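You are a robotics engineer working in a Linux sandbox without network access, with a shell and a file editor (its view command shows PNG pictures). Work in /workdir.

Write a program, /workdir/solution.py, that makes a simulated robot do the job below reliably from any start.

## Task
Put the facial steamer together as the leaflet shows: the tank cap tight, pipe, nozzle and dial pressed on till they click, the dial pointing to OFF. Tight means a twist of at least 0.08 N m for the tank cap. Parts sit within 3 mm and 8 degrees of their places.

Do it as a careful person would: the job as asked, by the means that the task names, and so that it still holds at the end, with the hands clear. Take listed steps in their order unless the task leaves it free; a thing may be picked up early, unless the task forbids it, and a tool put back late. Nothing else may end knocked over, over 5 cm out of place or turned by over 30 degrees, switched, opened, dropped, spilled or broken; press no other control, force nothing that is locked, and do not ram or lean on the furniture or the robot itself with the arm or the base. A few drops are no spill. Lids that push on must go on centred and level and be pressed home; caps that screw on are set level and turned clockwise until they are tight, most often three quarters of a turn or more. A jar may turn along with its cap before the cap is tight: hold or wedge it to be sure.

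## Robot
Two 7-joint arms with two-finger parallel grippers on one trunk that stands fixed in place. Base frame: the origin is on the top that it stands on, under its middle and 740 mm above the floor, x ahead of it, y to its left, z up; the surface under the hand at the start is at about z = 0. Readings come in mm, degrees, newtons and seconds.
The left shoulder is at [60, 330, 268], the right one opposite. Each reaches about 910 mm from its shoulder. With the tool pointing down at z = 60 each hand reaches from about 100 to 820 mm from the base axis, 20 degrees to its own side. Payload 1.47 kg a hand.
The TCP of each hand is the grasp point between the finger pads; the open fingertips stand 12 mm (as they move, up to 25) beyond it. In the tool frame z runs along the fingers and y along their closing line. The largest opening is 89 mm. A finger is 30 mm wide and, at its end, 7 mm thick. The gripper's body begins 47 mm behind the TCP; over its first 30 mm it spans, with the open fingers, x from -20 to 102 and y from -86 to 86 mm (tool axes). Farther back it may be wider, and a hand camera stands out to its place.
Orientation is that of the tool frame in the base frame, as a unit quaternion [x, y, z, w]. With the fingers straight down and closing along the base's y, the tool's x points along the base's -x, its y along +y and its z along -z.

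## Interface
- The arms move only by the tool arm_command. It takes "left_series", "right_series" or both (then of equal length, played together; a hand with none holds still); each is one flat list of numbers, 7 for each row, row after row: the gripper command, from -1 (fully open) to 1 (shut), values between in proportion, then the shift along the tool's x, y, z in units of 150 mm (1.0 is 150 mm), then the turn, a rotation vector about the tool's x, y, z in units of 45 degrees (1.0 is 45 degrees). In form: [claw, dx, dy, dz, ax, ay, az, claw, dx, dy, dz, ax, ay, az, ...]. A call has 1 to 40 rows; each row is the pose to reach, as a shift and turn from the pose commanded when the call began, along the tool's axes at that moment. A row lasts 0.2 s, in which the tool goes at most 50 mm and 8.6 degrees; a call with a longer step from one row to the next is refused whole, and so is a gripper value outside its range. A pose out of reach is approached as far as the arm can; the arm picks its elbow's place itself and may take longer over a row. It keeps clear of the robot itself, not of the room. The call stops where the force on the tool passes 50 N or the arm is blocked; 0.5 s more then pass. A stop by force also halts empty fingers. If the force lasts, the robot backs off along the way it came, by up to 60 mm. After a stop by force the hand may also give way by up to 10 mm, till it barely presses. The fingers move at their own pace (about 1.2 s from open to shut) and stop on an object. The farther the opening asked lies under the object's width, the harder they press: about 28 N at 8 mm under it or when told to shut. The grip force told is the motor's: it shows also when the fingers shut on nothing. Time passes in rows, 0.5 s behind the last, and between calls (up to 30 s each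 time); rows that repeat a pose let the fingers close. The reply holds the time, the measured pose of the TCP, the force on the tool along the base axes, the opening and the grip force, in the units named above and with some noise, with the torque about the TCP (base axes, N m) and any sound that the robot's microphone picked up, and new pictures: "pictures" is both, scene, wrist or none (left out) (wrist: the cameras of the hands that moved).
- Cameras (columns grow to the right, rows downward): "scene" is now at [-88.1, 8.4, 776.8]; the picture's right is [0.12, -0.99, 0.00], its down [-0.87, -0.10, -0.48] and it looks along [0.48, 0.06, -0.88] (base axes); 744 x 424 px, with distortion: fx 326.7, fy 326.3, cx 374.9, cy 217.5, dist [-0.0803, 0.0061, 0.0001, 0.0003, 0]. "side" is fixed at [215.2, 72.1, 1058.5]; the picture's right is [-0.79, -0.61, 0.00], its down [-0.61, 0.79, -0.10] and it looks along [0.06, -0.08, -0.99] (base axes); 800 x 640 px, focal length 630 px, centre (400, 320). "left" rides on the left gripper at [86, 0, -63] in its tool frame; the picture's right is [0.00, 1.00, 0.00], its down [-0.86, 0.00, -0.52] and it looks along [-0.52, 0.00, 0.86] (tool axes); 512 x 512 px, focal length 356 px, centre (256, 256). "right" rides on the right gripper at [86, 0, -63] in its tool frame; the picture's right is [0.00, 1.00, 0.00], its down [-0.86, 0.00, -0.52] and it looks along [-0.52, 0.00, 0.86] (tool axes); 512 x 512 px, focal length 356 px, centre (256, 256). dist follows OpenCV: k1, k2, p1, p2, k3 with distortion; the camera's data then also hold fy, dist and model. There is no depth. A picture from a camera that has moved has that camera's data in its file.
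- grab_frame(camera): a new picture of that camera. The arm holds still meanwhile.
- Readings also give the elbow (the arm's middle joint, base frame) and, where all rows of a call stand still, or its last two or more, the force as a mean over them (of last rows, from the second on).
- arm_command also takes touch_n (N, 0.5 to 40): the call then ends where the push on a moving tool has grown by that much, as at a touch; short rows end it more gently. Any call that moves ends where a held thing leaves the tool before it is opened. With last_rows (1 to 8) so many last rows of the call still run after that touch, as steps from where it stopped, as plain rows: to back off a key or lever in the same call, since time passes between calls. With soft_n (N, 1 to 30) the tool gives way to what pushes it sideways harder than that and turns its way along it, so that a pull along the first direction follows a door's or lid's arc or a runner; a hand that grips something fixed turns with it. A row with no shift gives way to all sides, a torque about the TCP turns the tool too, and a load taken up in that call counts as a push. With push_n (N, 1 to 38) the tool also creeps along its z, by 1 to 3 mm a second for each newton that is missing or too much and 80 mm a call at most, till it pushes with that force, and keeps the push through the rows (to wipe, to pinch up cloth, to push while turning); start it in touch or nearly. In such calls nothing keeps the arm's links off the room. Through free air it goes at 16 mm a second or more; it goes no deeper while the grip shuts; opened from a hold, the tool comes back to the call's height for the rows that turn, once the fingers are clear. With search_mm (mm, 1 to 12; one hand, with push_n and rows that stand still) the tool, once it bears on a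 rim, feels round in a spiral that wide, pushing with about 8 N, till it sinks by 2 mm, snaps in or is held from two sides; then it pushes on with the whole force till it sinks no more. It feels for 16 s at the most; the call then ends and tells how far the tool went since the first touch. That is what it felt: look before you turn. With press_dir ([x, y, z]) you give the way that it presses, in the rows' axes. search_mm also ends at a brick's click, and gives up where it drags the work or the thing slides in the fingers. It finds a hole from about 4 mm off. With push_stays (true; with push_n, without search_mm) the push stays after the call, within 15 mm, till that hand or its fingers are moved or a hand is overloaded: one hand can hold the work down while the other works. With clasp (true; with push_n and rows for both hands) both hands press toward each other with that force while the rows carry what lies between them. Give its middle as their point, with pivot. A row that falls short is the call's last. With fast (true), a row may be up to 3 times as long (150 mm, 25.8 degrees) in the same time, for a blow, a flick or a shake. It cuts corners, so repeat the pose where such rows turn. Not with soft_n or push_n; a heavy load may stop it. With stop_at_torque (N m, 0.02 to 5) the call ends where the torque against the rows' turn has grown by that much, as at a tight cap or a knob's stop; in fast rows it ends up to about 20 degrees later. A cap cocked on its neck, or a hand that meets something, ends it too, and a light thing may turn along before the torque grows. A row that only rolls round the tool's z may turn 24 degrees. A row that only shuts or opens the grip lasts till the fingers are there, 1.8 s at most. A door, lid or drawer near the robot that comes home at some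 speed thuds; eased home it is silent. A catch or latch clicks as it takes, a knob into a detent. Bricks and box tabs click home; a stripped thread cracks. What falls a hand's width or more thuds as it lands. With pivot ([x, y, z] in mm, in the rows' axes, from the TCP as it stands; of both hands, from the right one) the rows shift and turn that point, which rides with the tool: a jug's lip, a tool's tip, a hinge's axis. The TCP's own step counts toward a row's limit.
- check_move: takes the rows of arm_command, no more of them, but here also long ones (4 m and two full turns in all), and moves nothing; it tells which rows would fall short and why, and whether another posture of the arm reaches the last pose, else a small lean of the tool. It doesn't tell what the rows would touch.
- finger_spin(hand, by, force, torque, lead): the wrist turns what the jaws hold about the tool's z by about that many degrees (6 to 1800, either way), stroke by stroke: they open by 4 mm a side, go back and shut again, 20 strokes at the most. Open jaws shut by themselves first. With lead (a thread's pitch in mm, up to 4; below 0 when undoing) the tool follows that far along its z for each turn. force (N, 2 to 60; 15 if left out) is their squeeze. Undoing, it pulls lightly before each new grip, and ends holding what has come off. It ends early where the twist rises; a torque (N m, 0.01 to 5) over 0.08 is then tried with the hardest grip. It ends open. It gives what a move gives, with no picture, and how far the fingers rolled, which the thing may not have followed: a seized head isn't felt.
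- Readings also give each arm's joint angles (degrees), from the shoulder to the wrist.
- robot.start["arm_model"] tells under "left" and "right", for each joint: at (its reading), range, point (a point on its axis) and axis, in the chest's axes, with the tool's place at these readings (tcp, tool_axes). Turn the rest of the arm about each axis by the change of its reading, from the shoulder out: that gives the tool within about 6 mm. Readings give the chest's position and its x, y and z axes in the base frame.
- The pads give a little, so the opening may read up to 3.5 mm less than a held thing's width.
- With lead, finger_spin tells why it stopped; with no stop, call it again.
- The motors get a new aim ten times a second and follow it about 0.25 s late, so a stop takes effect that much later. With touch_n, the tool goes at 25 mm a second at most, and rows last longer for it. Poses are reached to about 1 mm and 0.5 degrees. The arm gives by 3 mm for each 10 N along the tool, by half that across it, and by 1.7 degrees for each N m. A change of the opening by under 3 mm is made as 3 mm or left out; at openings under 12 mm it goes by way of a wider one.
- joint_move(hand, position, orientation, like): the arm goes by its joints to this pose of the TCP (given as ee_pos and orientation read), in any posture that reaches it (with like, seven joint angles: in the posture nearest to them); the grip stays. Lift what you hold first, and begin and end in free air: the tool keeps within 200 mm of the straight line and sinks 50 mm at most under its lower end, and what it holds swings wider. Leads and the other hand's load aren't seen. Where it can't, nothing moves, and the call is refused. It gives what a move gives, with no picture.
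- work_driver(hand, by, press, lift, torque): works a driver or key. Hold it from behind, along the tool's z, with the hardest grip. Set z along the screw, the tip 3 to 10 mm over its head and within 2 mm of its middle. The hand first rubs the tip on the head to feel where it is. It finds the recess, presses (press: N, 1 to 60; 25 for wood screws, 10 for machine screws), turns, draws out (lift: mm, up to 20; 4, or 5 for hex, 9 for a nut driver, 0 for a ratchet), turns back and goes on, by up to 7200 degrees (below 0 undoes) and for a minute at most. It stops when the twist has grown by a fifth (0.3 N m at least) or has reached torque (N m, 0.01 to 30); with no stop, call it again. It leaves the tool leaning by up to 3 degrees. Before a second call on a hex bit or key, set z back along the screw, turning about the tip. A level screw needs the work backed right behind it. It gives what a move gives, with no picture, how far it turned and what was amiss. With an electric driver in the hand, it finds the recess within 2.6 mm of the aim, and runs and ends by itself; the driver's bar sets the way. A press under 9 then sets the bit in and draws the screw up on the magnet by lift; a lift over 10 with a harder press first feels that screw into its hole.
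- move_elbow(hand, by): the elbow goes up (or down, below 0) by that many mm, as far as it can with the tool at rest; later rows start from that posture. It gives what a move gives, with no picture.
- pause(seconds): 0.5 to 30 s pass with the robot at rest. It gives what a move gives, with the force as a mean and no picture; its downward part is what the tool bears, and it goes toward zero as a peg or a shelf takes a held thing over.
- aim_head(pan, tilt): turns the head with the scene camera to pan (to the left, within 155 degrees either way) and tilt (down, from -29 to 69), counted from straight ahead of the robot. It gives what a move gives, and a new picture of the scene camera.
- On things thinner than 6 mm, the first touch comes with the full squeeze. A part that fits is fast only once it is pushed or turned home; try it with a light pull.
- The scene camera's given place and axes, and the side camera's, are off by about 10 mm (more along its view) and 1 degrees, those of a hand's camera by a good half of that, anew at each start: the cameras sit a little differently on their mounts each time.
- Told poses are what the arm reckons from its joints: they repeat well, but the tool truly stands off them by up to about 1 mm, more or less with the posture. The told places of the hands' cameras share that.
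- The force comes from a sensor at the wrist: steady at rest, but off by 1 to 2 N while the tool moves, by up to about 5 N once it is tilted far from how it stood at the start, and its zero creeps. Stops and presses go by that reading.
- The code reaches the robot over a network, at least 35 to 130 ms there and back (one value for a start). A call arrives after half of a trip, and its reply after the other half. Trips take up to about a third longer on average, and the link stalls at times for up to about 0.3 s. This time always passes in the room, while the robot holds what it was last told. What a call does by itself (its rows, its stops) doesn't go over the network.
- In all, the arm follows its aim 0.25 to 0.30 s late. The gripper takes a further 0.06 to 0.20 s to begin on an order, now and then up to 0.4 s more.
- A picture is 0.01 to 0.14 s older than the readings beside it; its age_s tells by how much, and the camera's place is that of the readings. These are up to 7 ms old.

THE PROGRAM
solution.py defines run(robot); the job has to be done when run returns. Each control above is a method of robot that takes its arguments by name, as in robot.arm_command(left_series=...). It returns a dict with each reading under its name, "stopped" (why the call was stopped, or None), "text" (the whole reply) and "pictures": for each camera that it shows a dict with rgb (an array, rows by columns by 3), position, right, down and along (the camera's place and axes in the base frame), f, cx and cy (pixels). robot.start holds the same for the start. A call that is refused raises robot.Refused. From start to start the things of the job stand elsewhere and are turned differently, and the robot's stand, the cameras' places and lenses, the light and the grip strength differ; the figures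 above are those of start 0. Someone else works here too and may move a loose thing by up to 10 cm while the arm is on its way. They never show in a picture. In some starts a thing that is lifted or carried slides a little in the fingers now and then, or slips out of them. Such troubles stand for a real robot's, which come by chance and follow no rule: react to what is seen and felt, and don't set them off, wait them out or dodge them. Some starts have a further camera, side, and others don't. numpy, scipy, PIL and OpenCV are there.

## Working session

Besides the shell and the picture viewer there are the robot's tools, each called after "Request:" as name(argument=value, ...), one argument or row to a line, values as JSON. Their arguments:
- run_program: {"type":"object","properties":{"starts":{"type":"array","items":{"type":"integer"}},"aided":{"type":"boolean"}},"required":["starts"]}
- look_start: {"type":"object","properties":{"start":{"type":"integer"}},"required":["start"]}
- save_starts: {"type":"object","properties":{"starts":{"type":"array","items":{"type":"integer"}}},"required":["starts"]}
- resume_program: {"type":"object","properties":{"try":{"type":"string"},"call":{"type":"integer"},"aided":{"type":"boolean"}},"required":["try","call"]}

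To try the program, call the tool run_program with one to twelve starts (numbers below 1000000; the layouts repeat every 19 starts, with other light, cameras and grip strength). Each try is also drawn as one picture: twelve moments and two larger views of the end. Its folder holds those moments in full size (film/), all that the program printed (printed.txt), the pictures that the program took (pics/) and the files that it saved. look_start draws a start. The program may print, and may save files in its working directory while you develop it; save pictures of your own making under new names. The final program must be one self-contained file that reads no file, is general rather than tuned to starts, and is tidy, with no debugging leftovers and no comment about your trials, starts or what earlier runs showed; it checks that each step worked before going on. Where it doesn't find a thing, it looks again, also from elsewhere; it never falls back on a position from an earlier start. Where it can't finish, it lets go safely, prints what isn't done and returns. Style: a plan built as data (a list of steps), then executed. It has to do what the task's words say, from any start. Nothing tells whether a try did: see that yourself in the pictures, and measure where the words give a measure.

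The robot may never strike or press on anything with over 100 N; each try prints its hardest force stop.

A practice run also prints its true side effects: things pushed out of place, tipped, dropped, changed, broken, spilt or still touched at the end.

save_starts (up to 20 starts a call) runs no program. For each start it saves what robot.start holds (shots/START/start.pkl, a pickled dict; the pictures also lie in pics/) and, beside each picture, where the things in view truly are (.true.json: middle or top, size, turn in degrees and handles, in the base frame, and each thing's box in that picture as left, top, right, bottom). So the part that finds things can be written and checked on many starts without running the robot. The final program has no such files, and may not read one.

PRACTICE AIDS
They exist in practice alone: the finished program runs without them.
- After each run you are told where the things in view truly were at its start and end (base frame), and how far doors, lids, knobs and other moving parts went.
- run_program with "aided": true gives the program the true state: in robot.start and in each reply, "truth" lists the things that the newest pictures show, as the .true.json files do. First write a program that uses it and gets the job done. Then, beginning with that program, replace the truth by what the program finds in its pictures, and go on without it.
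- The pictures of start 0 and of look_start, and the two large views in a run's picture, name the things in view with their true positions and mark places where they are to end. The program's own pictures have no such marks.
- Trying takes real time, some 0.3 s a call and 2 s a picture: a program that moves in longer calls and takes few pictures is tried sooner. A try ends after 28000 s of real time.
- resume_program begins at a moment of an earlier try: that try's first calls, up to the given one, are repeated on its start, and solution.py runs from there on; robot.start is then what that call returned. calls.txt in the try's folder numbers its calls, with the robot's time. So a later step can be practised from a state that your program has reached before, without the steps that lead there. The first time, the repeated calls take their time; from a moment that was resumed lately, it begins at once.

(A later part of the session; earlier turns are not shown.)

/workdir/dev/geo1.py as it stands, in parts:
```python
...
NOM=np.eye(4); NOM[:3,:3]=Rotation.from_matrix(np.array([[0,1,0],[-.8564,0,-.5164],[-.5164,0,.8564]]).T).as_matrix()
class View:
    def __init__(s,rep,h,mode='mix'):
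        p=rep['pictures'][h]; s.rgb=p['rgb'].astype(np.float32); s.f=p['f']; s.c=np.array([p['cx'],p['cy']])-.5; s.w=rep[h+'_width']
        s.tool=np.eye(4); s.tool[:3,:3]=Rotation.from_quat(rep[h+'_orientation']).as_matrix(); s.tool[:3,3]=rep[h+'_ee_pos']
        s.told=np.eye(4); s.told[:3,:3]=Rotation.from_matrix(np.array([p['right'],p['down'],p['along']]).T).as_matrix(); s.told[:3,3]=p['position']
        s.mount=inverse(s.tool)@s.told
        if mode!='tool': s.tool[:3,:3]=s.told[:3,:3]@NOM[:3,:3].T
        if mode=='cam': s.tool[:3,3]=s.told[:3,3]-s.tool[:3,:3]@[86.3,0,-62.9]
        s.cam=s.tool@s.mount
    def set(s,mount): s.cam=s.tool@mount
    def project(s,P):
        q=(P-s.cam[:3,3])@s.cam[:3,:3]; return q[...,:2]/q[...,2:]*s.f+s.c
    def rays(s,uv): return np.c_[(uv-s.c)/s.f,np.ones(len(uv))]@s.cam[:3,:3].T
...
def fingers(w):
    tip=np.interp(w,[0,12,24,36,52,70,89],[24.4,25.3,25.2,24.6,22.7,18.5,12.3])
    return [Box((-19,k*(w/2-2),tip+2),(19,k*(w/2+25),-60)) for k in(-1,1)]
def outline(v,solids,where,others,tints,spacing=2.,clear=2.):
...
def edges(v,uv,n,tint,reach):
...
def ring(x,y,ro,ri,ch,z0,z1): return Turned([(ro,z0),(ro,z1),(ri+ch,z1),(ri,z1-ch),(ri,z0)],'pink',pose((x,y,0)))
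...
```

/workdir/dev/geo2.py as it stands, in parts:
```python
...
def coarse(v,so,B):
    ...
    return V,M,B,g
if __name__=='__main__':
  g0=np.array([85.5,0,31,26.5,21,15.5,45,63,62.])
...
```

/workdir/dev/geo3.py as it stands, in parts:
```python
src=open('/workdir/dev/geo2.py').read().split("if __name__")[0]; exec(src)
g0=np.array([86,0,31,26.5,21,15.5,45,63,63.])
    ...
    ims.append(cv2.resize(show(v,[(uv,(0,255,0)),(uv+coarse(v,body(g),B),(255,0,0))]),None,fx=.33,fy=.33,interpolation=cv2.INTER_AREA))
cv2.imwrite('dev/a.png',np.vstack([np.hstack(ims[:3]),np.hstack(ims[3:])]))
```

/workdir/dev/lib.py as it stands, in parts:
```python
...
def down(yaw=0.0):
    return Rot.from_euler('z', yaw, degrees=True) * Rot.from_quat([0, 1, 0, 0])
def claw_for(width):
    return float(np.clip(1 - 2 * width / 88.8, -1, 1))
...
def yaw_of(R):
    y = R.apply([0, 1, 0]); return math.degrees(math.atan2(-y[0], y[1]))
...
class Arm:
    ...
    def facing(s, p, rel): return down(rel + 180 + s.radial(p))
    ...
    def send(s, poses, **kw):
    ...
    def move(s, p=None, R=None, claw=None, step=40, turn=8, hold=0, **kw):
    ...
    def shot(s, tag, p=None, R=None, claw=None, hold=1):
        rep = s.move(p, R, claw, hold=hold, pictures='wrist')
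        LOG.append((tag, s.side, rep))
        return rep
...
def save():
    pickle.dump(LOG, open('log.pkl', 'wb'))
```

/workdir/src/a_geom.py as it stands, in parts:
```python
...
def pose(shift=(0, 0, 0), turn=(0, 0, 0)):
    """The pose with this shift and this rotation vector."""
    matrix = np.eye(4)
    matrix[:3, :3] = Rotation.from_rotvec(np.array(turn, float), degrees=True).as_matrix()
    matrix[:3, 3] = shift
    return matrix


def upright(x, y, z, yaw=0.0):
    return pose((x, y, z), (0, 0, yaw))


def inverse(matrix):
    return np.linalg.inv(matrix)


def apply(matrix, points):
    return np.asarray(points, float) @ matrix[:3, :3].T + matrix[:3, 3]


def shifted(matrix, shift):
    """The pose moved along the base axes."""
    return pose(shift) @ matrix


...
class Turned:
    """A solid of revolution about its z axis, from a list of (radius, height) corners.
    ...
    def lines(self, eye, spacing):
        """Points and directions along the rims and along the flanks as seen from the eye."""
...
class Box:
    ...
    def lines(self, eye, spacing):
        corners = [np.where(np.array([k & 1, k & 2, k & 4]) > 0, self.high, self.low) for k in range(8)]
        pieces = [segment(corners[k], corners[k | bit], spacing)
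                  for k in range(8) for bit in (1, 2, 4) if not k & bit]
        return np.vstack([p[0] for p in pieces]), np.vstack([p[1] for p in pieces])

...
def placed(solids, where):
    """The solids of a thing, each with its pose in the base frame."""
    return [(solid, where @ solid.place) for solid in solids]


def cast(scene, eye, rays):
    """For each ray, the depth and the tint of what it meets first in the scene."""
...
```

```bash
cd /workdir
cat > dev/geo4.py <<'E'
exec(open('/workdir/dev/geo2.py').read().split("def run")[0])
import json,glob
def load(f):
    j=json.load(open(f[:-4]+'.json')); j['rgb']=cv2.imread(f)[:,:,::-1]
    v=View({'pictures':{'h':j},'h_width':88.8,'h_orientation':[0,1,0,0],'h_ee_pos':[0,0,0]},'h','cam'); v.name=f; return v
def body2(): return [ring(-42,22,31.5,26.4,2,45,63),ring(44,22,21,15.3,2,45,62),Box((-85,-62.5,0),(85,62.5,45),'plate')]
def calib(V,c,yaw):
    M0=NOM.copy(); M0[:3,3]=[86.3,0,-62.9]; so=body2()
    un=lambda x:(M0@pose(x[:3],x[3:6]),upright(c[0]+x[6],c[1]+x[7],x[9],yaw+x[8])); x=np.zeros(10)
    for it,reach in enumerate((6,4,3,2,2,2)):
        M,B=un(x); obs=[]
        for v in V:
            v.set(M); P,n,t,I,_=outline(v,so,B,placed(fingers(v.w),v.tool),['pink']); uv=v.project(apply(B,P))
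            if it==0: uv=uv+coarse(v,so,B)
            off,st=edges(v,uv,n,t,reach); obs.append((P,n,uv+off[:,None]*n))
        def res(x):
            M,B=un(x); out=[]
            for v,(P,n,q) in zip(V,obs): v.set(M); out.append(((v.project(apply(B,P))-q)*n).sum(1))
            res.parts=out
            return np.r_[np.concatenate(out),x[:3]/6,x[3:6]/.6*2,x[9]/.7*2]
        x=least_squares(res,x,loss='soft_l1' if it<2 else 'cauchy',f_scale=.5).x
    res(x); print(x,np.array([np.median(abs(r)) for r in res.parts])); return un(x)
if __name__=='__main__':
    ML,B=calib([load(f'/workdir/runs/003_start0/pics/{k:03d}_left.png') for k in(2,3,5,6,7,8)]+[load(f'/workdir/runs/004_start0/pics/{k:03d}_left.png') for k in(4,6,7,9,10)],(299,13),-78)
    fs=sorted(glob.glob('/workdir/runs/004_start0/pics/*right.png'))[1:8]
    MR,B2=calib([load(f) for f in fs],(232,21),-76)
    pickle.dump((ML,MR,B),open('/workdir/dev/cal0.pkl','wb'))
E
python3 dev/geo4.py; cat > dev/geo5.py <<'E'
exec(open('/workdir/dev/geo4.py').read().split("if __name__")[0])
ML,MR,B=pickle.load(open('/workdir/dev/cal0.pkl','rb'))
def L(k): v=load(f'/workdir/runs/003_start0/pics/{k:03d}_left.png'); v.set(ML); return v
def R(k): v=load(f'/workdir/runs/003_start0/pics/{k:03d}_right.png'); v.set(MR); return v
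def cyl(r,z0,z1,t): return Turned([(0,z0),(r,z0),(r,z1),(0,z1)],t)
def overlay(v,solids,W,size=440):
    pts=[]
    for so in solids:
        p,d=so.lines(apply(inverse(W@so.place),v.cam[:3,3]),1.5); pts.append(apply(W@so.place,p))
    P=np.vstack(pts); uv=v.project(P); dep,_=cast(placed(solids,W),v.cam[:3,3],v.rays(uv)); z=(P-v.cam[:3,3])@v.cam[:3,2]; uv=uv[dep>z-1]
    c=(uv.min(0)+uv.max(0))/2; w=(uv.max(0)-uv.min(0)).max()*1.15+8; S=size/w
    A=np.array([[S,0,size/2-c[0]*S],[0,S,size/2-c[1]*S]])
    im=cv2.warpAffine(v.rgb[:,:,::-1],A,(size,size),flags=cv2.INTER_CUBIC); im=np.clip(255*(np.clip(im,0,255)/max(120,np.percentile(im,99)))**.75,0,255).astype(np.uint8)
    for u in uv@A[:,:2].T+A[:,2]: cv2.circle(im,tuple(np.round(u).astype(int)),1,(0,0,255),-1)
    return im[::-1,::-1]
def fitxy(V,solids,W,tints):
    x=np.zeros(2)
    for reach in(6,4,3,2):
        obs=[]; Wc=shifted(W,[*x,0])
        for v in V:
            P,n,t,I,_=outline(v,solids,Wc,placed(fingers(v.w),v.tool),tints,1.5); uv=v.project(apply(Wc,P)); off,st=edges(v,uv,n,t,reach); obs.append((P,n,uv+off[:,None]*n))
        res=lambda x: np.concatenate([((v.project(apply(shifted(W,[*x,0]),P))-q)*n).sum(1) for v,(P,n,q) in zip(V,obs)])
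        x=least_squares(res,x,loss='soft_l1',f_scale=.5).x
    print(tints,x,np.median(abs(res(x))),np.median(res(x))); return shifted(W,[*x,0])
def sheet(ims,cols,f='dev/a.png'):
    while len(ims)%cols: ims.append(ims[0]*0)
    cv2.imwrite(f,np.vstack([np.hstack(ims[i:i+cols]) for i in range(0,len(ims),cols)]))
E
cat > dev/geo6.py <<'E'
exec(open('/workdir/dev/geo5.py').read())
ims=[]
seat=[Turned([(11.5,45),(11.5,53),(9.5,53),(8.3,51.8),(8.3,45)],'dark',pose((-42,22,0)))]
shaft=[Turned([(3,45),(3,55),(2.2,56),(0,56)],'dark',pose((0,-38,0)))]
ims+=[overlay(L(k),seat,B,370) for k in(5,6)]+[overlay(L(k),shaft,B,370) for k in(7,5,6,8)]
tank=[Turned([(0,0),(26,0),(26,76),(15,85),(15,98),(0,98)],'blue')]
W=fitxy([L(11),L(13),L(14)],tank,upright(335,322,4),['blue']); ims+=[overlay(L(k),tank,W,370) for k in(13,11)]
cap=[Turned([(0,0),(18,0),(18,17),(0,17)],['side','side','white'])]
W=fitxy([L(k) for k in(14,15,17)],cap,upright(275,192,4),['white']); ims+=[overlay(L(k),cap,W,370) for k in(13,)]
dial=[cyl(12,0,17,'pink')]
W=fitxy([L(k) for k in(13,14,15,17)],dial,upright(345,197,4),['pink']); ims+=[overlay(L(k),dial,W,370) for k in(13,17)]
fil=[cyl(8,0,30,'dark')]
W=fitxy([L(k) for k in(13,14,15,17)],fil,upright(345,257,4),['dark']); ims+=[overlay(L(k),fil,W,370) for k in(13,)]
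sheet(ims,4)
E
python3 dev/geo6.py
```

```text
[-3.42  0.31 -9.17 -0.07 -0.01 -0.04 -1.54 -0.25  0.29  0.02] [0.34 0.29 0.26 0.39 0.39 0.52 0.28 0.33 0.24 0.32 0.25]
[12.55 -0.04  1.89  0.18 -2.76  5.01 -0.08 10.46 -6.03  0.01] [0.26 0.21 0.22 0.25 0.22 0.24 0.3 ]
['blue'] [-0.16 -0.42] 1.140349498269881 0.42823420963621694
['white'] [-2.   -0.37] 0.5572510737953609 0.41749552598620865
['pink'] [-1.56 -0.7 ] 0.4586595017919707 0.26362495595828783
['dark'] [-0.96 -0.79] 0.5119543350101281 0.25516691968611893
```

View /workdir/dev/a.png

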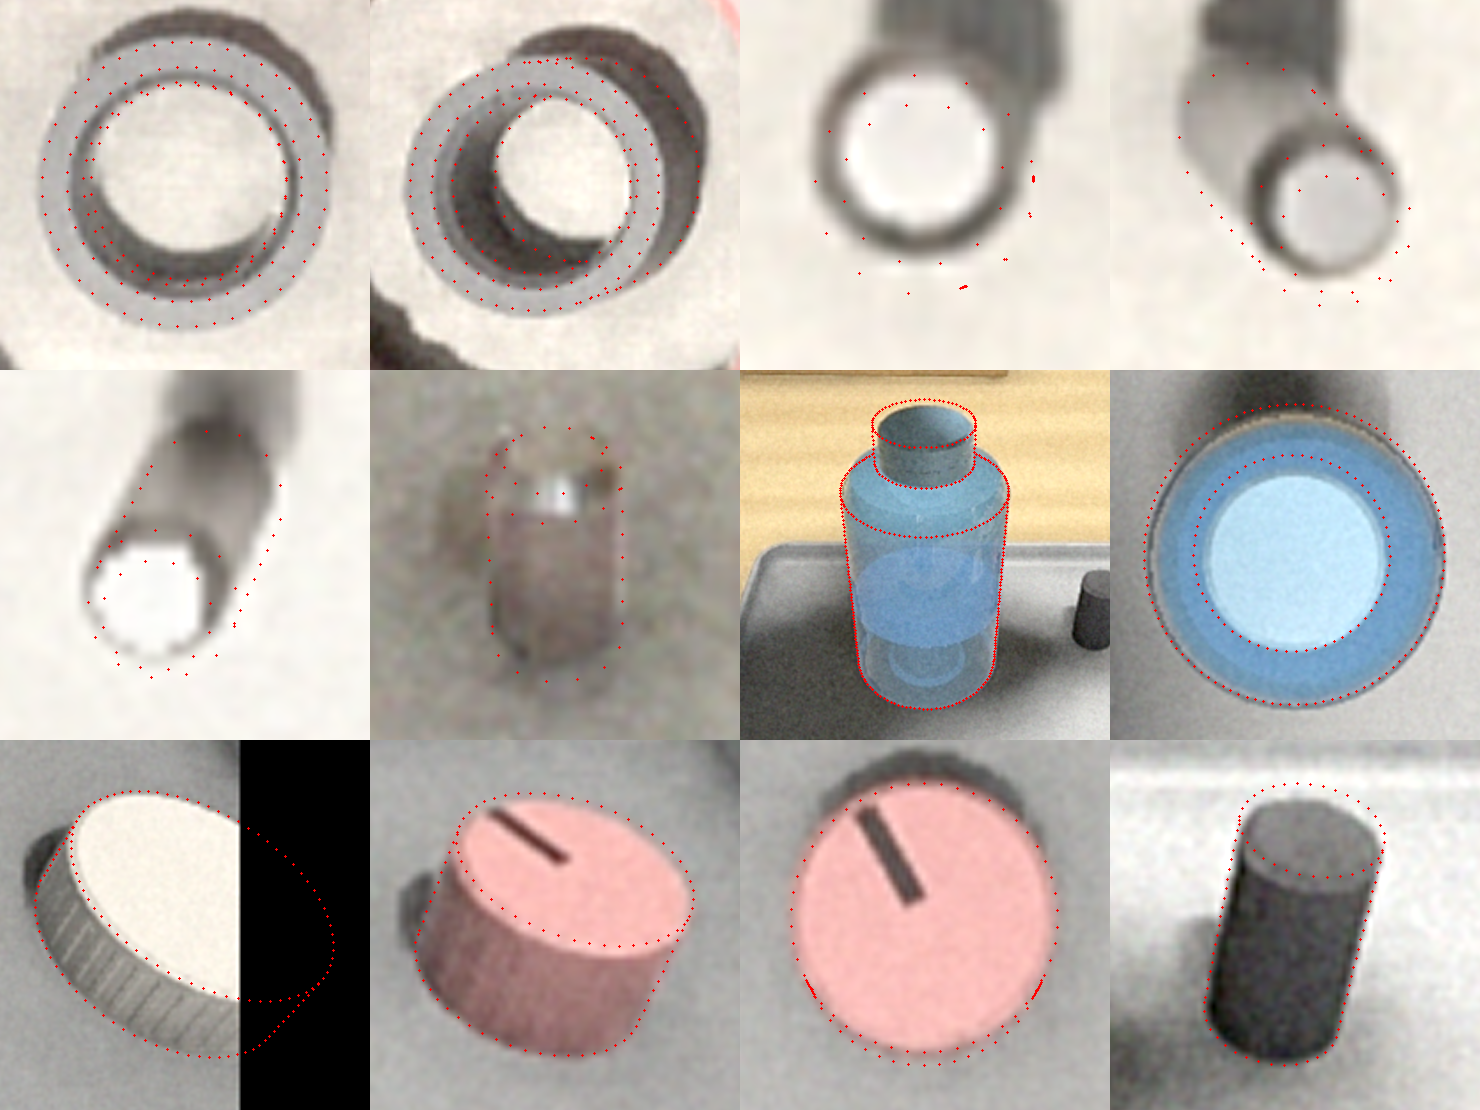

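```bash
cd /workdir; cat > dev/geo7.py <<'E'
exec(open('/workdir/dev/geo5.py').read())
def shapefit(V,M0,items,reaches=(8,6,4,3,2,2),pv=0.4,prior=(6,.5)):
    # items: name -> (builder(params)->solids, params, W, tints)
    names=list(items); sl={}; k=6+2*len(V)
    for n in names: sl[n]=slice(k,k+3+len(items[n][1])); k=sl[n].stop
    x=np.zeros(k)
    def state(x):
        for i,v in enumerate(V): v.set(M0@pose(x[:3],x[3:6])); v.cam=shifted(v.cam,[*x[6+2*i:8+2*i],0])
        return {n:(items[n][0](np.array(items[n][1])+x[sl[n]][3:]),shifted(items[n][2],[*x[sl[n]][:2],0])@pose(turn=(0,0,x[sl[n]][2]))) for n in names}
    for it,reach in enumerate(reaches):
        S=state(x); obs=[]
        for v in V:
            for n in names:
                so,W=S[n]; oth=placed(fingers(v.w),v.tool)+[p for m in names if m!=n for p in placed(*S[m])]
                if ((W[:3,3]-v.cam[:3,3])@v.cam[:3,2])<40: continue
                P,nn,t,I,_=outline(v,so,W,oth,items[n][3],1.5)
                if len(P)<10: continue
                uv=v.project(apply(W,P)); off,st=edges(v,uv,nn,t,reach)
                for i in set(I):
                    m=(I==i); q=apply(inverse(so[i].place),P[m]); r=np.hypot(q[:,0],q[:,1]); u=q[:,:2]/r[:,None]; rz=np.c_[r,q[:,2]]
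                    c=so[i].corners; d=c[1:]-c[:-1]; s=np.clip(((rz[:,None]-c[:-1])*d).sum(2)/(d*d).sum(1),0,1); e=np.linalg.norm(c[:-1]+s[...,None]*d-rz[:,None],axis=2); j=e.argmin(1)
                    obs.append((v,n,i,j,s[np.arange(len(j)),j],u,nn[m],(uv+off[:,None]*nn)[m]))
        def res(x):
            S=state(x); out=[]
            for v,n,i,j,s,u,nn,q in obs:
                so,W=S[n]; c=so[i].corners; rz=c[j]*(1-s[:,None])+c[j+1]*s[:,None]
                out.append(((v.project(apply(W@so[i].place,np.c_[u*rz[:,:1],rz[:,1]]))-q)*nn).sum(1))
            res.parts=out
            return np.r_[np.concatenate(out),x[:3]/prior[0],x[3:6]/prior[1],x[6:6+2*len(V)]/pv,x[6+2*len(V):]/8]
        x=least_squares(res,x,loss='soft_l1' if it<3 else 'cauchy',f_scale=.5,max_nfev=15).x
    res(x); print('mount',x[:6],'views',x[6:6+2*len(V)])
    for n in names: print(n,x[sl[n]][:3],np.array(items[n][1])+x[sl[n]][3:],np.median(abs(np.concatenate([r for r,o in zip(res.parts,obs) if o[1]==n]))).round(2))
    return state(x)
dial=lambda g:[cyl(g[0],0,g[1],'pink')]
fil=lambda g:[cyl(g[0],0,g[1],'dark')]
cap=lambda g:[Turned([(0,0),(g[0],0),(g[0],g[1]),(0,g[1])],['side','side','white'])]
tank=lambda g:[Turned([(0,0),(g[0],0),(g[0],g[1]),(g[2],g[3]),(g[2],g[4]),(0,g[4])],'blue')]
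wick=lambda g:[Turned([(0,0),(g[0]-1,0),(g[0],1),(g[0],g[1]-1),(g[0]-1,g[1]),(0,g[1])],'yellow')]
basket=lambda g:[Turned([(0,0),(g[0],0),(g[0],g[1]),(g[2],g[1]),(g[2],g[3]),(0,g[3])],'green')]
pipe=lambda g:[Turned([(15,0),(15,g[1]),(g[0],g[1]),(g[0],g[2]),(15,g[2]),(15,g[3]-1),(g[4],g[3]),(g[5],g[3]),(g[5]-1,g[3]-1),(g[5]-1,0)],['side','pink','pink','pink','side','side','white','side','side'])]
nozzle=lambda g:[Turned([(0,0),(g[0],0),(g[0],g[1]),(g[0]*.72,g[1]+g[2]*.62),(g[0]*.38,g[1]+g[2]*.92),(0,g[1]+g[2])],'pink'),Turned([(0,0),(g[3],0),(g[4],g[5]),(g[4]-2.5,g[5]),(0,g[5])],['pink','pink','pink','side'],pose((0,0,g[6]),(90-g[7],0,0)))]
if __name__=='__main__':
    ims=[]
    V=[L(k) for k in(10,11,13,14,15,17)]
    S=shapefit(V,ML,{'dial':(dial,[12,16],upright(343.5,196.5,4),['pink']),'fil':(fil,[8,28],upright(343.5,256.5,4),['dark']),'cap':(cap,[18,16],upright(273.5,191.5,4),['white']),'tank':(tank,[26,76,14,85,96],upright(333.5,321.5,4),['blue'])},(4,3,2,2),prior=(.3,.05))
    ims+=[overlay(V[2],*S[n],370) for n in('tank','dial','fil')]+[overlay(V[3],*S['tank'],370)]
    V=[R(k) for k in(19,21,22,23,25,27)]; M0=NOM.copy(); M0[:3,3]=[86.3,0,-62.9]; M0=M0@pose((4.5,0,1.9))
    S=shapefit(V,M0,{'wick':(wick,[5.5,36],upright(340,-186,4),['yellow']),'basket':(basket,[9.5,17,14.3,27],upright(271,-175,4),['green']),'pipe':(pipe,[20,82,86,100,14,11],upright(321,-340,4),['pink','white']),'nozzle':(nozzle,[20,60,8,12,15,37,50,15],upright(320,-257,4,-75)@pose((0,9,0)),['pink'])},(20,14,10,6,4,3,2,2))
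    ims+=[overlay(V[k],*S[n],370) for n,k in(('wick',3),('basket',3),('pipe',2),('pipe',5),('nozzle',5),('nozzle',3),('nozzle',1),('pipe',1))]
    sheet(ims,4)
E
python3 dev/geo7.py
```

```text
mount [-0.   -0.54  1.27  0.01  0.04 -0.15] views [ 0.03 -0.06  0.04 -0.2  -0.32  0.05 -0.09  0.26  0.01  0.09  0.19 -0.08]
dial [-0.1   0.14  0.01] [11.97 15.28] 0.26
fil [ 0.04  0.02 -0.  ] [ 7.95 27.19] 0.27
cap [0.03 0.12 0.3 ] [17.85 15.06] 0.13
tank [-0.27 -0.11  0.14] [25.34 76.43 13.47 93.22 96.22] 0.64
mount [-0.4  -0.95  0.33  0.05  0.21 -0.03] views [ 0.05  0.04 -0.34 -0.06  0.09  0.08  0.16 -0.08 -0.34 -0.1  -0.04  0.33]
wick [-0.99 -0.12  0.  ] [ 5.77 36.77] 0.18
basket [-0.99 -0.02  0.  ] [ 9.63 27.31 14.55 27.51] 0.21
pipe [-0.45  0.31 -0.71] [19.96 81.66 85.86 98.61 15.11 10.27] 0.24
nozzle [-0.63 -0.71 -0.29] [20.   51.52 14.55 12.12 13.89 34.78 47.46 21.74] 0.29
```

View /workdir/dev/a.png

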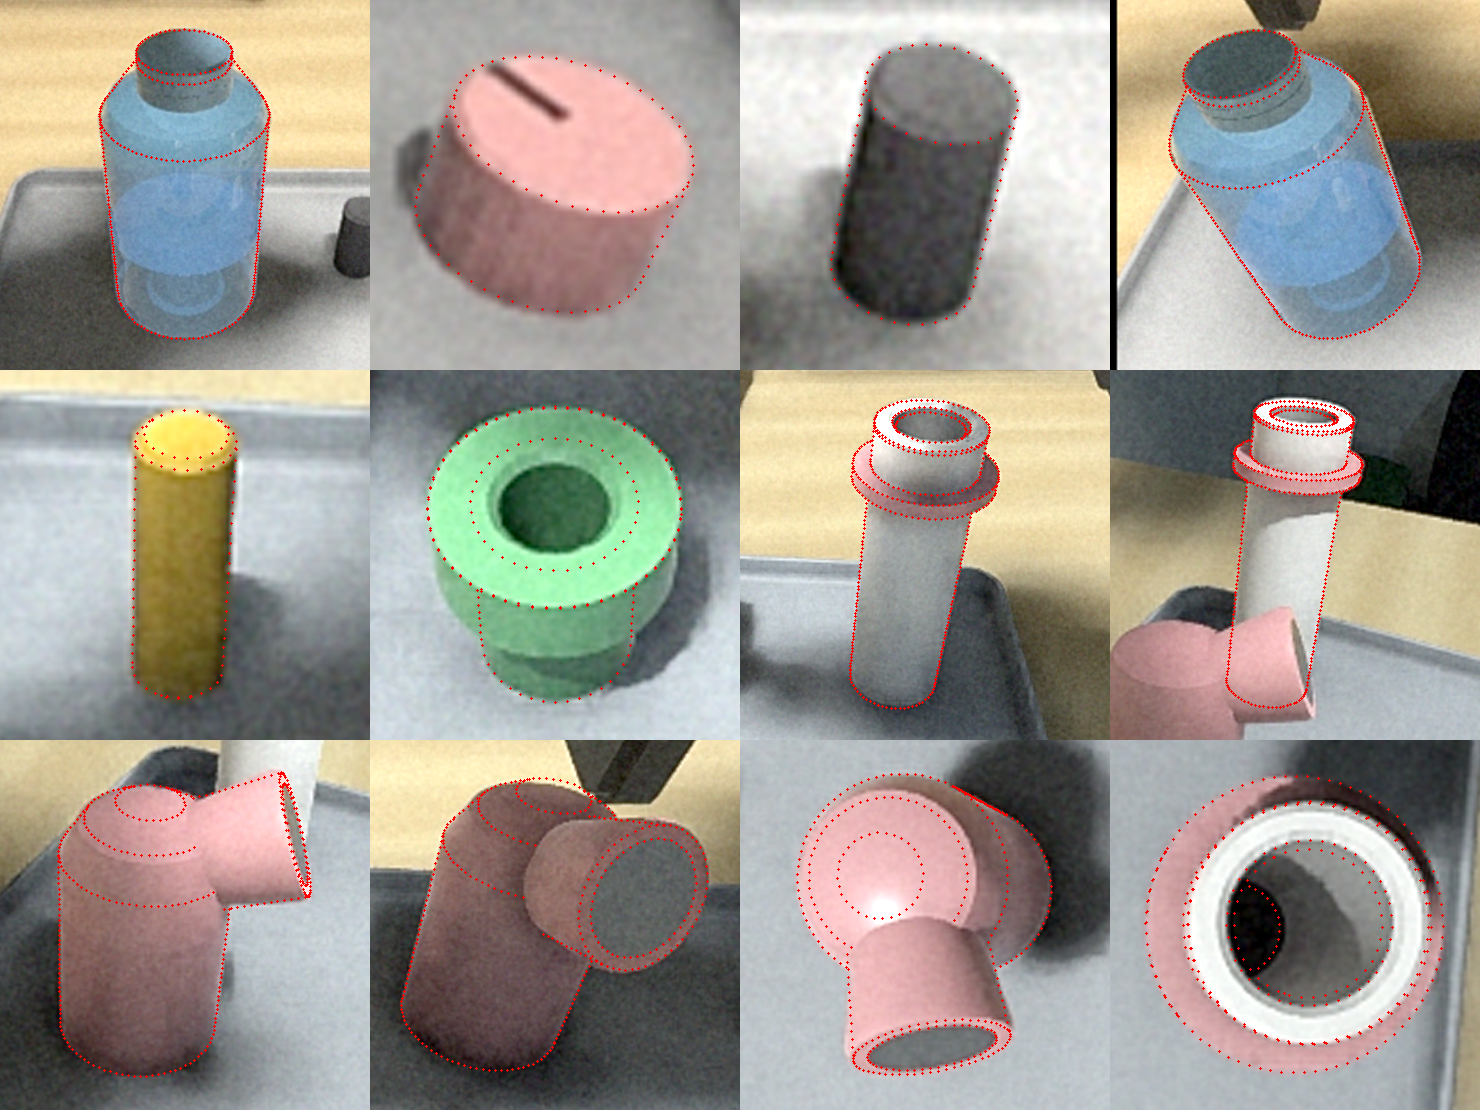

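```bash
cd /workdir
cat > dev/e7.py <<'E'
def tip(w): return float(np.interp(w,[0,12,24,36,52,70,89],[24.4,25.3,25.2,24.6,22.7,18.5,12.3]))
def run(robot):
    L, R = Arm(robot, 'left'), Arm(robot, 'right')
    T = {t['name']: t for t in robot.start['truth']}
    def upd(rep):
        for t in rep['truth']: T[t['name']] = t
    def pos(n): return np.array(T[n]['centre'])
    def tr(*ns):
        upd(robot.grab_frame(camera='side'))
        print('   truth', [(n, T[n]['centre'], T[n]['yaw'], T[n]['tilt'], T[n]['foot_top_z']) for n in ns])
    def say(A, tag, rep):
        extra = [l for l in rep['text'].split('\n') if not l.startswith(('left', 'right', 'chest', 'head', 't:'))]
        print(tag, 't', rep['t'], A.mp, round(yaw_of(A.mR), 1), 'F', A.F, 'T', A.T.tolist(), 'w', A.w, rep[A.side + '_finger_force'], extra)
    def on_body(x, y):
        b = T['steamer body']; return np.array(b['centre']) * [1, 1, 0] + Rot.from_euler('z', b['yaw'], degrees=True).apply([x, y, 0])
    for A in (L, R): A.move([A.p[0], A.p[1], 330])
    park = {L: np.array([290, 400, 330.]), R: np.array([290, -450, 330.])}
    for A in (L, R): A.move(park[A], A.facing(park[A], 0))
    def pick(A, n, w, h, yaw, off=np.zeros(3)):
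        c = pos(n) + off
        A.move([c[0], c[1], 200], down(yaw), claw_for(min(88, w + 20)))
        upd(A.shot(n + ' pre', [c[0], c[1], T[n]['foot_top_z'][1] + 55])); c = pos(n) + off
        A.move([c[0], c[1], 4 + h + tip(w)], step=15)
        say(A, n + ' grip', A.shot(n + ' grip', claw=claw_for(max(0, w - 10)), hold=5))
        say(A, n + ' lift', A.shot(n + ' held', [c[0], c[1], 250]))
        return h + tip(w)
    def setdown(A, n, xy, mouth, hz, yaw, force):
        A.move([xy[0], xy[1], 260], down(yaw))
        A.shot(n + ' over', [xy[0], xy[1], mouth + 25 + hz])
        A.move([xy[0], xy[1], mouth + 4 + hz]); z = A.p[2]
        say(A, n + ' touch', A.move([xy[0], xy[1], z - 45], step=3, touch_n=4)); print('   bottom at', A.mp[2] - hz)
        if force:
            say(A, n + ' push', A.send([(A.claw, A.p, A.R)] * 10, push_n=force)); print('   bottom at', A.mp[2] - hz)
    def release(A, n, w):
        say(A, n + ' open', A.move(claw=claw_for(w + 9), hold=3))
        A.shot(n + ' done', A.p + [0, 0, 50]); A.move([A.p[0], A.p[1], 260]); tr(n)
    well = on_body(-42, 22)
    hz = pick(L, 'charcoal filter', 16, 19, 90); setdown(L, 'charcoal filter', well, 53, hz, 120, 0); release(L, 'charcoal filter', 16)
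    hz = pick(L, 'water tank', 52, 50, 180); setdown(L, 'water tank', well, 63, hz, 120, 8); release(L, 'water tank', 52)
    hz = pick(L, 'tank cap', 36, 4, 180); setdown(L, 'tank cap', well, 143, hz, 270, 6); tr('tank cap', 'water tank')
    for k in range(9):
        poses = [(L.claw, L.p, L.R * Rot.from_euler('z', 6 * (i + 1), degrees=True)) for i in range(5)]
        say(L, 'turn', L.send(poses, push_n=6, stop_at_torque=0.3)); tr('tank cap', 'water tank')
    release(L, 'tank cap', 36)
    L.move(park[L], L.facing(park[L], 0))
    sock = on_body(44, 22); by = T['steamer body']['yaw']
    hz = pick(R, 'steam pipe', 30, 87, -180); setdown(R, 'steam pipe', sock, 62, hz, -150, 30); release(R, 'steam pipe', 30)
    hz = pick(R, 'aroma basket', 29, 18, -180); setdown(R, 'aroma basket', sock, 145, hz, -150, 0); release(R, 'aroma basket', 29)
    hz = pick(R, 'aroma wick', 12, 25, -90); setdown(R, 'aroma wick', sock, 157, hz, -150, 0); release(R, 'aroma wick', 12)
    ny = T['swivel nozzle']['yaw']
    hz = pick(R, 'swivel nozzle', 40, 25, ny - 90, Rot.from_euler('z', ny, degrees=True).apply([0, 9, 0])); R.move(R.p + [0, 0, 20]); setdown(R, 'swivel nozzle', sock, 170, hz, by - 90, 30); release(R, 'swivel nozzle', 40)
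    R.move(park[R], R.facing(park[R], 0))
    save()
E
cat dev/lib.py dev/e7.py > solution.py
```

```text
(no output)
```

Request:
run_program(
  starts=[3],
  aided=true,
)

```text
start 3: the program ran to its end; ended at 197 s after 124 calls; force stops 0; side effects: none; picture: runs/008_start3/film.png
truly, at the start (base frame, mm): steamer body middle [246.0, 41.0, 32.0], turned -90.0 degrees; charcoal filter middle [295.0, 307.0, 19.0], turned -90.0 degrees; water tank middle [285.0, 372.0, 53.0], turned -90.0 degrees; aroma basket middle [216.0, -193.0, 18.0], turned -92.0 degrees; aroma wick middle [286.0, -201.0, 23.0], turned -92.0 degrees; tank cap middle [225.0, 242.0, 13.0], turned -90.0 degrees; steam pipe middle [275.0, -356.0, 54.0], turned -92.0 degrees; swivel nozzle middle [270.0, -273.0, 41.0], turned -72.0 degrees; dial knob middle [295.0, 247.0, 13.0], turned -150.0 degrees; steamer leaflet middle [540.0, -33.0, 133.0], turned -85.0 degrees; left steamer tray middle [255.0, 327.0, 7.0], turned -90.0 degrees; right steamer tray middle [243.0, -279.0, 7.0], turned -92.0 degrees; honey stock carton middle [640.0, 425.0, 55.0], turned -91.0 degrees
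truly, at the end (base frame, mm): steamer body middle [247.0, 41.0, 32.0], turned -90.0 degrees; water tank middle [269.0, 83.0, 94.0], turned -157.0 degrees; tank cap middle [269.0, 83.0, 143.0], turned 91.0 degrees; steam pipe middle [269.0, -2.0, 95.0], turned -62.0 degrees; swivel nozzle middle [260.0, -2.0, 168.0], turned -90.0 degrees; dial knob middle [296.0, 256.0, 13.0], turned -150.0 degrees; left steamer tray middle [256.0, 336.0, 7.0], turned -90.0 degrees; right steamer tray middle [243.0, -279.0, 7.0], turned -92.0 degrees; honey stock carton middle [640.0, 425.0, 55.0], turned -91.0 degrees
[-6.4 -6.9 25.6] T [-0.23, 0.12, 0.01] w 29.9 25.5 ['heard: snap']
   bottom at 44.19999999999999
steam pipe open t 124.6 [268.7  -2.6 156.1] -149.7 F [-0.1 -0.1  0.1] T [0.01, 0.02, 0.01] w 38.7 0.0 []
   truth [('steam pipe', [269.0, -2.0, 95.0], -62.0, 0, [45.0, 145.0])]
aroma basket grip t 133.7 [ 216.  -192.8   46.4] -179.8 F [ 0.2 -0.2  0.2] T [0.04, 0.03, 0.01] w 28.8 25.2 []
aroma basket lift t 135.7 [ 216.1 -194.2  249.5] -179.8 F [ 0.2 -0.2  0.1] T [0.02, 0.02, 0.01] w 28.8 24.8 []
aroma basket touch t 142.4 [267.9  -2.6 169.4] -149.9 F [-0.1 -0.1  0.7] T [0.01, 0.01, 0.01] w 28.8 24.6 ["stopped in row 10 (right hand): the force on the tool changed by as much as was asked; the commanded pose now lies on the row's line, as far along as the tool got"]
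   bottom at 126.45
aroma basket open t 144.2 [267.9  -2.6 169.4] -149.9 F [ 0.  -0.1  0.1] T [0.0, 0.01, 0.01] w 38.1 0.1 []
   truth [('aroma basket', [269.0, -3.0, 141.0], -63.0, 0, [127.0, 155.0])]
aroma wick grip t 153.7 [ 285.7 -201.3   53.6] -90.0 F [-0.1 -0.1  0.3] T [0.0, -0.01, 0.01] w 12.1 24.4 []
aroma wick lift t 155.5 [ 285.9 -201.8  249.4] -90.0 F [ 0.  -0.2  0.1] T [0.02, 0.0, 0.01] w 12.1 24.4 []
aroma wick touch t 162.6 [267.8  -3.6 180. ] -150.0 F [-0.1 -0.4  1.2] T [0.04, 0.03, 0.01] w 12.1 24.5 ["stopped in row 12 (right hand): the force on the tool changed by as much as was asked; the commanded pose now lies on the row's line, as far along as the tool got"]
   bottom at 129.7
aroma wick open t 164.2 [267.8  -3.6 180.2] -150.0 F [ 0.2 -0.2  0.8] T [0.02, 0.01, 0.01] w 20.9 0.0 []
   truth [('aroma wick', [269.0, -3.0, 149.0], -152.0, 0, [130.0, 167.0])]
swivel nozzle grip t 174.1 [ 278.3 -270.    53.1] -161.9 F [ 0.1 -0.2  0. ] T [0.04, 0.02, 0.01] w 40.0 25.6 []
swivel nozzle lift t 175.9 [ 277.9 -270.3  250. ] -161.9 F [ 0.1 -0.1 -0.2] T [0.01, 0.0, 0.01] w 40.0 26.1 []
swivel nozzle touch t 185.9 [268.7  -2.5 189.2] 179.8 F [ 0.5 -0.7  0.2] T [0.01, -0.03, 0.01] w 40.0 25.3 ["stopped in row 14 (right hand): the force on the tool changed by as much as was asked; the commanded pose now lies on the row's line, as far along as the tool got"]
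   bottom at 140.075
swivel nozzle push t 188.5 [270.6  -2.4 172. ] 179.8 F [-3.4 -6.5 19.4] T [-0.23, 0.11, 0.0] w 40.0 26.5 ['heard: snap']
   bottom at 122.875
swivel nozzle open t 190.9 [270.6  -2.6 172. ] 179.8 F [-0.1 -0.3 -0.1] T [0.03, 0.0, 0.01] w 48.8 0.0 []
   truth [('swivel nozzle', [260.0, -2.0, 168.0], -90.0, 0, [131.0, 205.0])]
```

```bash
cd /workdir; cat runs/008_start3/printed.txt | sed -e 's/stopped in row/stop/; s/the force on the tool changed by as much as was asked; the commanded pose now lies on the row.s line, as far along as the tool got/touch/' | cut -c1-330
```

```text
charcoal filter grip t 23.2 [294.4 306.9  48.1] 90.0 F [-0.1  0.2 -0.4] T [-0.03, -0.02, 0.0] w 16.1 21.3 []
charcoal filter lift t 25.2 [294.4 307.2 249.9] 90.2 F [-0.1  0.  -0.6] T [0.0, -0.01, 0.0] w 16.1 21.8 []
charcoal filter touch t 31.0 [268.1  82.9  95.1] 120.0 F [ 0.2  0.7 -0.2] T [0.01, 0.0, 0.01] w 16.1 22.3 ["stop 4 (left hand): touch"]
   bottom at 50.83333333333333
charcoal filter open t 32.6 [268.1  82.9  95.1] 120.0 F [-0.1 -0.1 -0.4] T [0.0, -0.02, 0.0] w 24.9 0.1 []
   truth [('charcoal filter', [268.0, 83.0, 66.0], -61.0, 1, [51.0, 81.0])]
water tank grip t 43.2 [284.4 371.8  76.8] -179.8 F [-0.1 -0.3 -0.1] T [0.05, -0.01, 0.0] w 51.9 24.3 []
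water tank lift t 45.0 [283.9 372.1 250. ] -179.8 F [-0.4  0.1 -0.9] T [-0.02, -0.06, 0.0] w 51.9 24.8 []
water tank touch t 51.4 [267.4  83.6 132.1] 120.3 F [ 0.3  0.6 -0.5] T [0.03, 0.06, -0.01] w 51.7 23.9 ["stop 4 (left hand): touch"]
   bottom at 59.39999999999999
water tank push t 54.0 [268.   83.3 118.2] 120.3 F [-1.2  2.7  4. ] T [0.17, 0.11, 0.01] w 51.7 24.4 []
   bottom at 45.5
water tank open t 56.2 [267.8  83.3 118.2] 120.3 F [ 0.  -0.3 -0.4] T [0.03, 0.01, 0.0] w 60.5 0.0 []
   truth [('water tank', [268.0, 83.0, 94.0], -154.0, 0, [45.0, 143.0])]
tank cap grip t 66.9 [227.6 240.1  36.6] 179.7 F [-0.7 -4.2 13.9] T [-0.4, -0.03, -0.03] w 36.1 24.3 []
tank cap lift t 68.9 [224.8 239.6 245.6] 179.7 F [-0.1 -0.3 -0.6] T [0.04, -0.02, 0.0] w 36.1 24.2 []
tank cap touch t 75.4 [268.5  83.5 169.2] -89.8 F [ 0.1 -0.6  0.2] T [0.05, -0.03, 0.0] w 36.1 23.8 ["stop 4 (left hand): touch"]
   bottom at 140.6
tank cap push t 78.0 [268.6  83.  169.1] -89.8 F [-0.8  0.6  5.8] T [0.04, -0.09, 0.0] w 36.1 23.8 []
   bottom at 140.5
   truth [('tank cap', [269.0, 82.0, 145.0], 1.0, 1, [136.0, 154.0]), ('water tank', [268.0, 83.0, 94.0], -154.0, 1, [45.0, 144.0])]
turn t 79.7 [269.6  82.9 168.7] -119.8 F [0.8 0.3 4.9] T [0.08, -0.16, 0.01] w 36.1 23.9 []
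   truth [('tank cap', [269.0, 82.0, 145.0], -29.0, 1, [136.0, 154.0]), ('water tank', [269.0, 83.0, 94.0], -156.0, 1, [45.0, 144.0])]
turn t 81.3 [269.6  82.9 168.4] -149.7 F [-0.2  1.2  5.1] T [-0.08, -0.02, 0.02] w 36.1 23.6 []
   truth [('tank cap', [269.0, 83.0, 144.0], -59.0, 0, [136.0, 153.0]), ('water tank', [269.0, 83.0, 94.0], -157.0, 0, [45.0, 143.0])]
turn t 83.0 [269.4  82.4 167.9] -179.8 F [-0.5  1.2  5.8] T [-0.03, 0.05, 0.01] w 36.1 23.9 []
   truth [('tank cap', [269.0, 82.0, 144.0], -89.0, 0, [135.0, 153.0]), ('water tank', [269.0, 83.0, 94.0], -157.0, 0, [45.0, 143.0])]
turn t 84.7 [269.1  82.6 167.6] 150.5 F [ 0.  -0.6  4.7] T [-0.04, 0.07, 0.01] w 36.1 23.5 []
   truth [('tank cap', [268.0, 83.0, 144.0], -119.0, 0, [135.0, 152.0]), ('water tank', [269.0, 83.0, 94.0], -157.0, 0, [45.0, 143.0])]
turn t 86.4 [269.1  82.4 167.3] 120.7 F [-0.6 -0.3  5. ] T [-0.07, 0.1, 0.01] w 36.1 23.8 []
   truth [('tank cap', [268.0, 83.0, 144.0], -149.0, 0, [135.0, 152.0]), ('water tank', [269.0, 83.0, 94.0], -157.0, 0, [45.0, 143.0])]
turn t 88.1 [269.1  82.5 167. ] 90.2 F [-2.7  1.4  8.6] T [0.04, 0.15, 0.02] w 36.1 24.4 []
   truth [('tank cap', [269.0, 83.0, 143.0], -179.0, 0, [135.0, 152.0]), ('water tank', [269.0, 83.0, 94.0], -157.0, 0, [45.0, 143.0])]
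turn t 89.8 [268.5  83.  167.2] 60.3 F [-1.7 -0.5  5.9] T [0.17, 0.27, 0.03] w 36.1 23.7 []
   truth [('tank cap', [269.0, 83.0, 143.0], 151.0, 0, [134.0, 152.0]), ('water tank', [269.0, 83.0, 94.0], -157.0, 0, [45.0, 143.0])]
turn t 91.5 [268.5  82.9 166.9] 30.4 F [-1.8  1.3  6.6] T [0.23, 0.02, 0.02] w 36.1 23.9 []
   truth [('tank cap', [269.0, 83.0, 143.0], 121.0, 0, [134.0, 151.0]), ('water tank', [269.0, 83.0, 94.0], -157.0, 0, [45.0, 143.0])]
turn t 93.1 [268.3  83.1 166.7] 0.5 F [-0.5  1.3  6.1] T [0.18, -0.01, 0.02] w 36.1 23.5 []
   truth [('tank cap', [269.0, 83.0, 143.0], 91.0, 0, [134.0, 151.0]), ('water tank', [269.0, 83.0, 94.0], -157.0, 0, [45.0, 143.0])]
tank cap open t 95.4 [268.1  83.3 166.7] 0.5 F [-0.1 -0.6 -0.3] T [0.09, -0.05, 0.0] w 44.9 0.0 []
   truth [('tank cap', [269.0, 83.0, 143.0], 91.0, 0, [134.0, 151.0])]
steam pipe grip t 110.4 [ 275.  -354.6  116.5] -179.9 F [-0.1 -0.   0.3] T [0.02, 0.0, 0.01] w 29.9 24.9 []
steam pipe lift t 112.0 [ 275.  -354.6  250.9] -179.9 F [-0.2 -0.3 -0.7] T [0.04, -0.03, 0.01] w 29.9 24.9 []
steam pipe touch t 119.3 [268.9  -3.4 158.4] -149.8 F [0.  0.1 0.7] T [0.05, 0.03, 0.01] w 29.9 25.0 ["stop 9 (right hand): touch"]
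   bottom at 46.5
steam pipe push t 121.9 [270.2  -1.6 156.1] -149.7 F [-6.4 -6.9 25.6] T [-0.23, 0.12, 0.01] w 29.9 25.5 ['heard: snap']
   bottom at 44.19999999999999
steam pipe open t 124.6 [268.7  -2.6 156.1] -149.7 F [-0.1 -0.1  0.1] T [0.01, 0.02, 0.01] w 38.7 0.0 []
   truth [('steam pipe', [269.0, -2.0, 95.0], -62.0, 0, [45.0, 145.0])]
aroma basket grip t 133.7 [ 216.  -192.8   46.4] -179.8 F [ 0.2 -0.2  0.2] T [0.04, 0.03, 0.01] w 28.8 25.2 []
aroma basket lift t 135.7 [ 216.1 -194.2  249.5] -179.8 F [ 0.2 -0.2  0.1] T [0.02, 0.02, 0.01] w 28.8 24.8 []
aroma basket touch t 142.4 [267.9  -2.6 169.4] -149.9 F [-0.1 -0.1  0.7] T [0.01, 0.01, 0.01] w 28.8 24.6 ["stop 10 (right hand): touch"]
   bottom at 126.45
aroma basket open t 144.2 [267.9  -2.6 169.4] -149.9 F [ 0.  -0.1  0.1] T [0.0, 0.01, 0.01] w 38.1 0.1 []
   truth [('aroma basket', [269.0, -3.0, 141.0], -63.0, 0, [127.0, 155.0])]
aroma wick grip t 153.7 [ 285.7 -201.3   53.6] -90.0 F [-0.1 -0.1  0.3] T [0.0, -0.01, 0.01] w 12.1 24.4 []
aroma wick lift t 155.5 [ 285.9 -201.8  249.4] -90.0 F [ 0.  -0.2  0.1] T [0.02, 0.0, 0.01] w 12.1 24.4 []
aroma wick touch t 162.6 [267.8  -3.6 180. ] -150.0 F [-0.1 -0.4  1.2] T [0.04, 0.03, 0.01] w 12.1 24.5 ["stop 12 (right hand): touch"]
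   bottom at 129.7
aroma wick open t 164.2 [267.8  -3.6 180.2] -150.0 F [ 0.2 -0.2  0.8] T [0.02, 0.01, 0.01] w 20.9 0.0 []
   truth [('aroma wick', [269.0, -3.0, 149.0], -152.0, 0, [130.0, 167.0])]
swivel nozzle grip t 174.1 [ 278.3 -270.    53.1] -161.9 F [ 0.1 -0.2  0. ] T [0.04, 0.02, 0.01] w 40.0 25.6 []
swivel nozzle lift t 175.9 [ 277.9 -270.3  250. ] -161.9 F [ 0.1 -0.1 -0.2] T [0.01, 0.0, 0.01] w 40.0 26.1 []
swivel nozzle touch t 185.9 [268.7  -2.5 189.2] 179.8 F [ 0.5 -0.7  0.2] T [0.01, -0.03, 0.01] w 40.0 25.3 ["stop 14 (right hand): touch"]
   bottom at 140.075
swivel nozzle push t 188.5 [270.6  -2.4 172. ] 179.8 F [-3.4 -6.5 19.4] T [-0.23, 0.11, 0.0] w 40.0 26.5 ['heard: snap']
   bottom at 122.875
swivel nozzle open t 190.9 [270.6  -2.6 172. ] 179.8 F [-0.1 -0.3 -0.1] T [0.03, 0.0, 0.01] w 48.8 0.0 []
   truth [('swivel nozzle', [260.0, -2.0, 168.0], -90.0, 0, [131.0, 205.0])]
```

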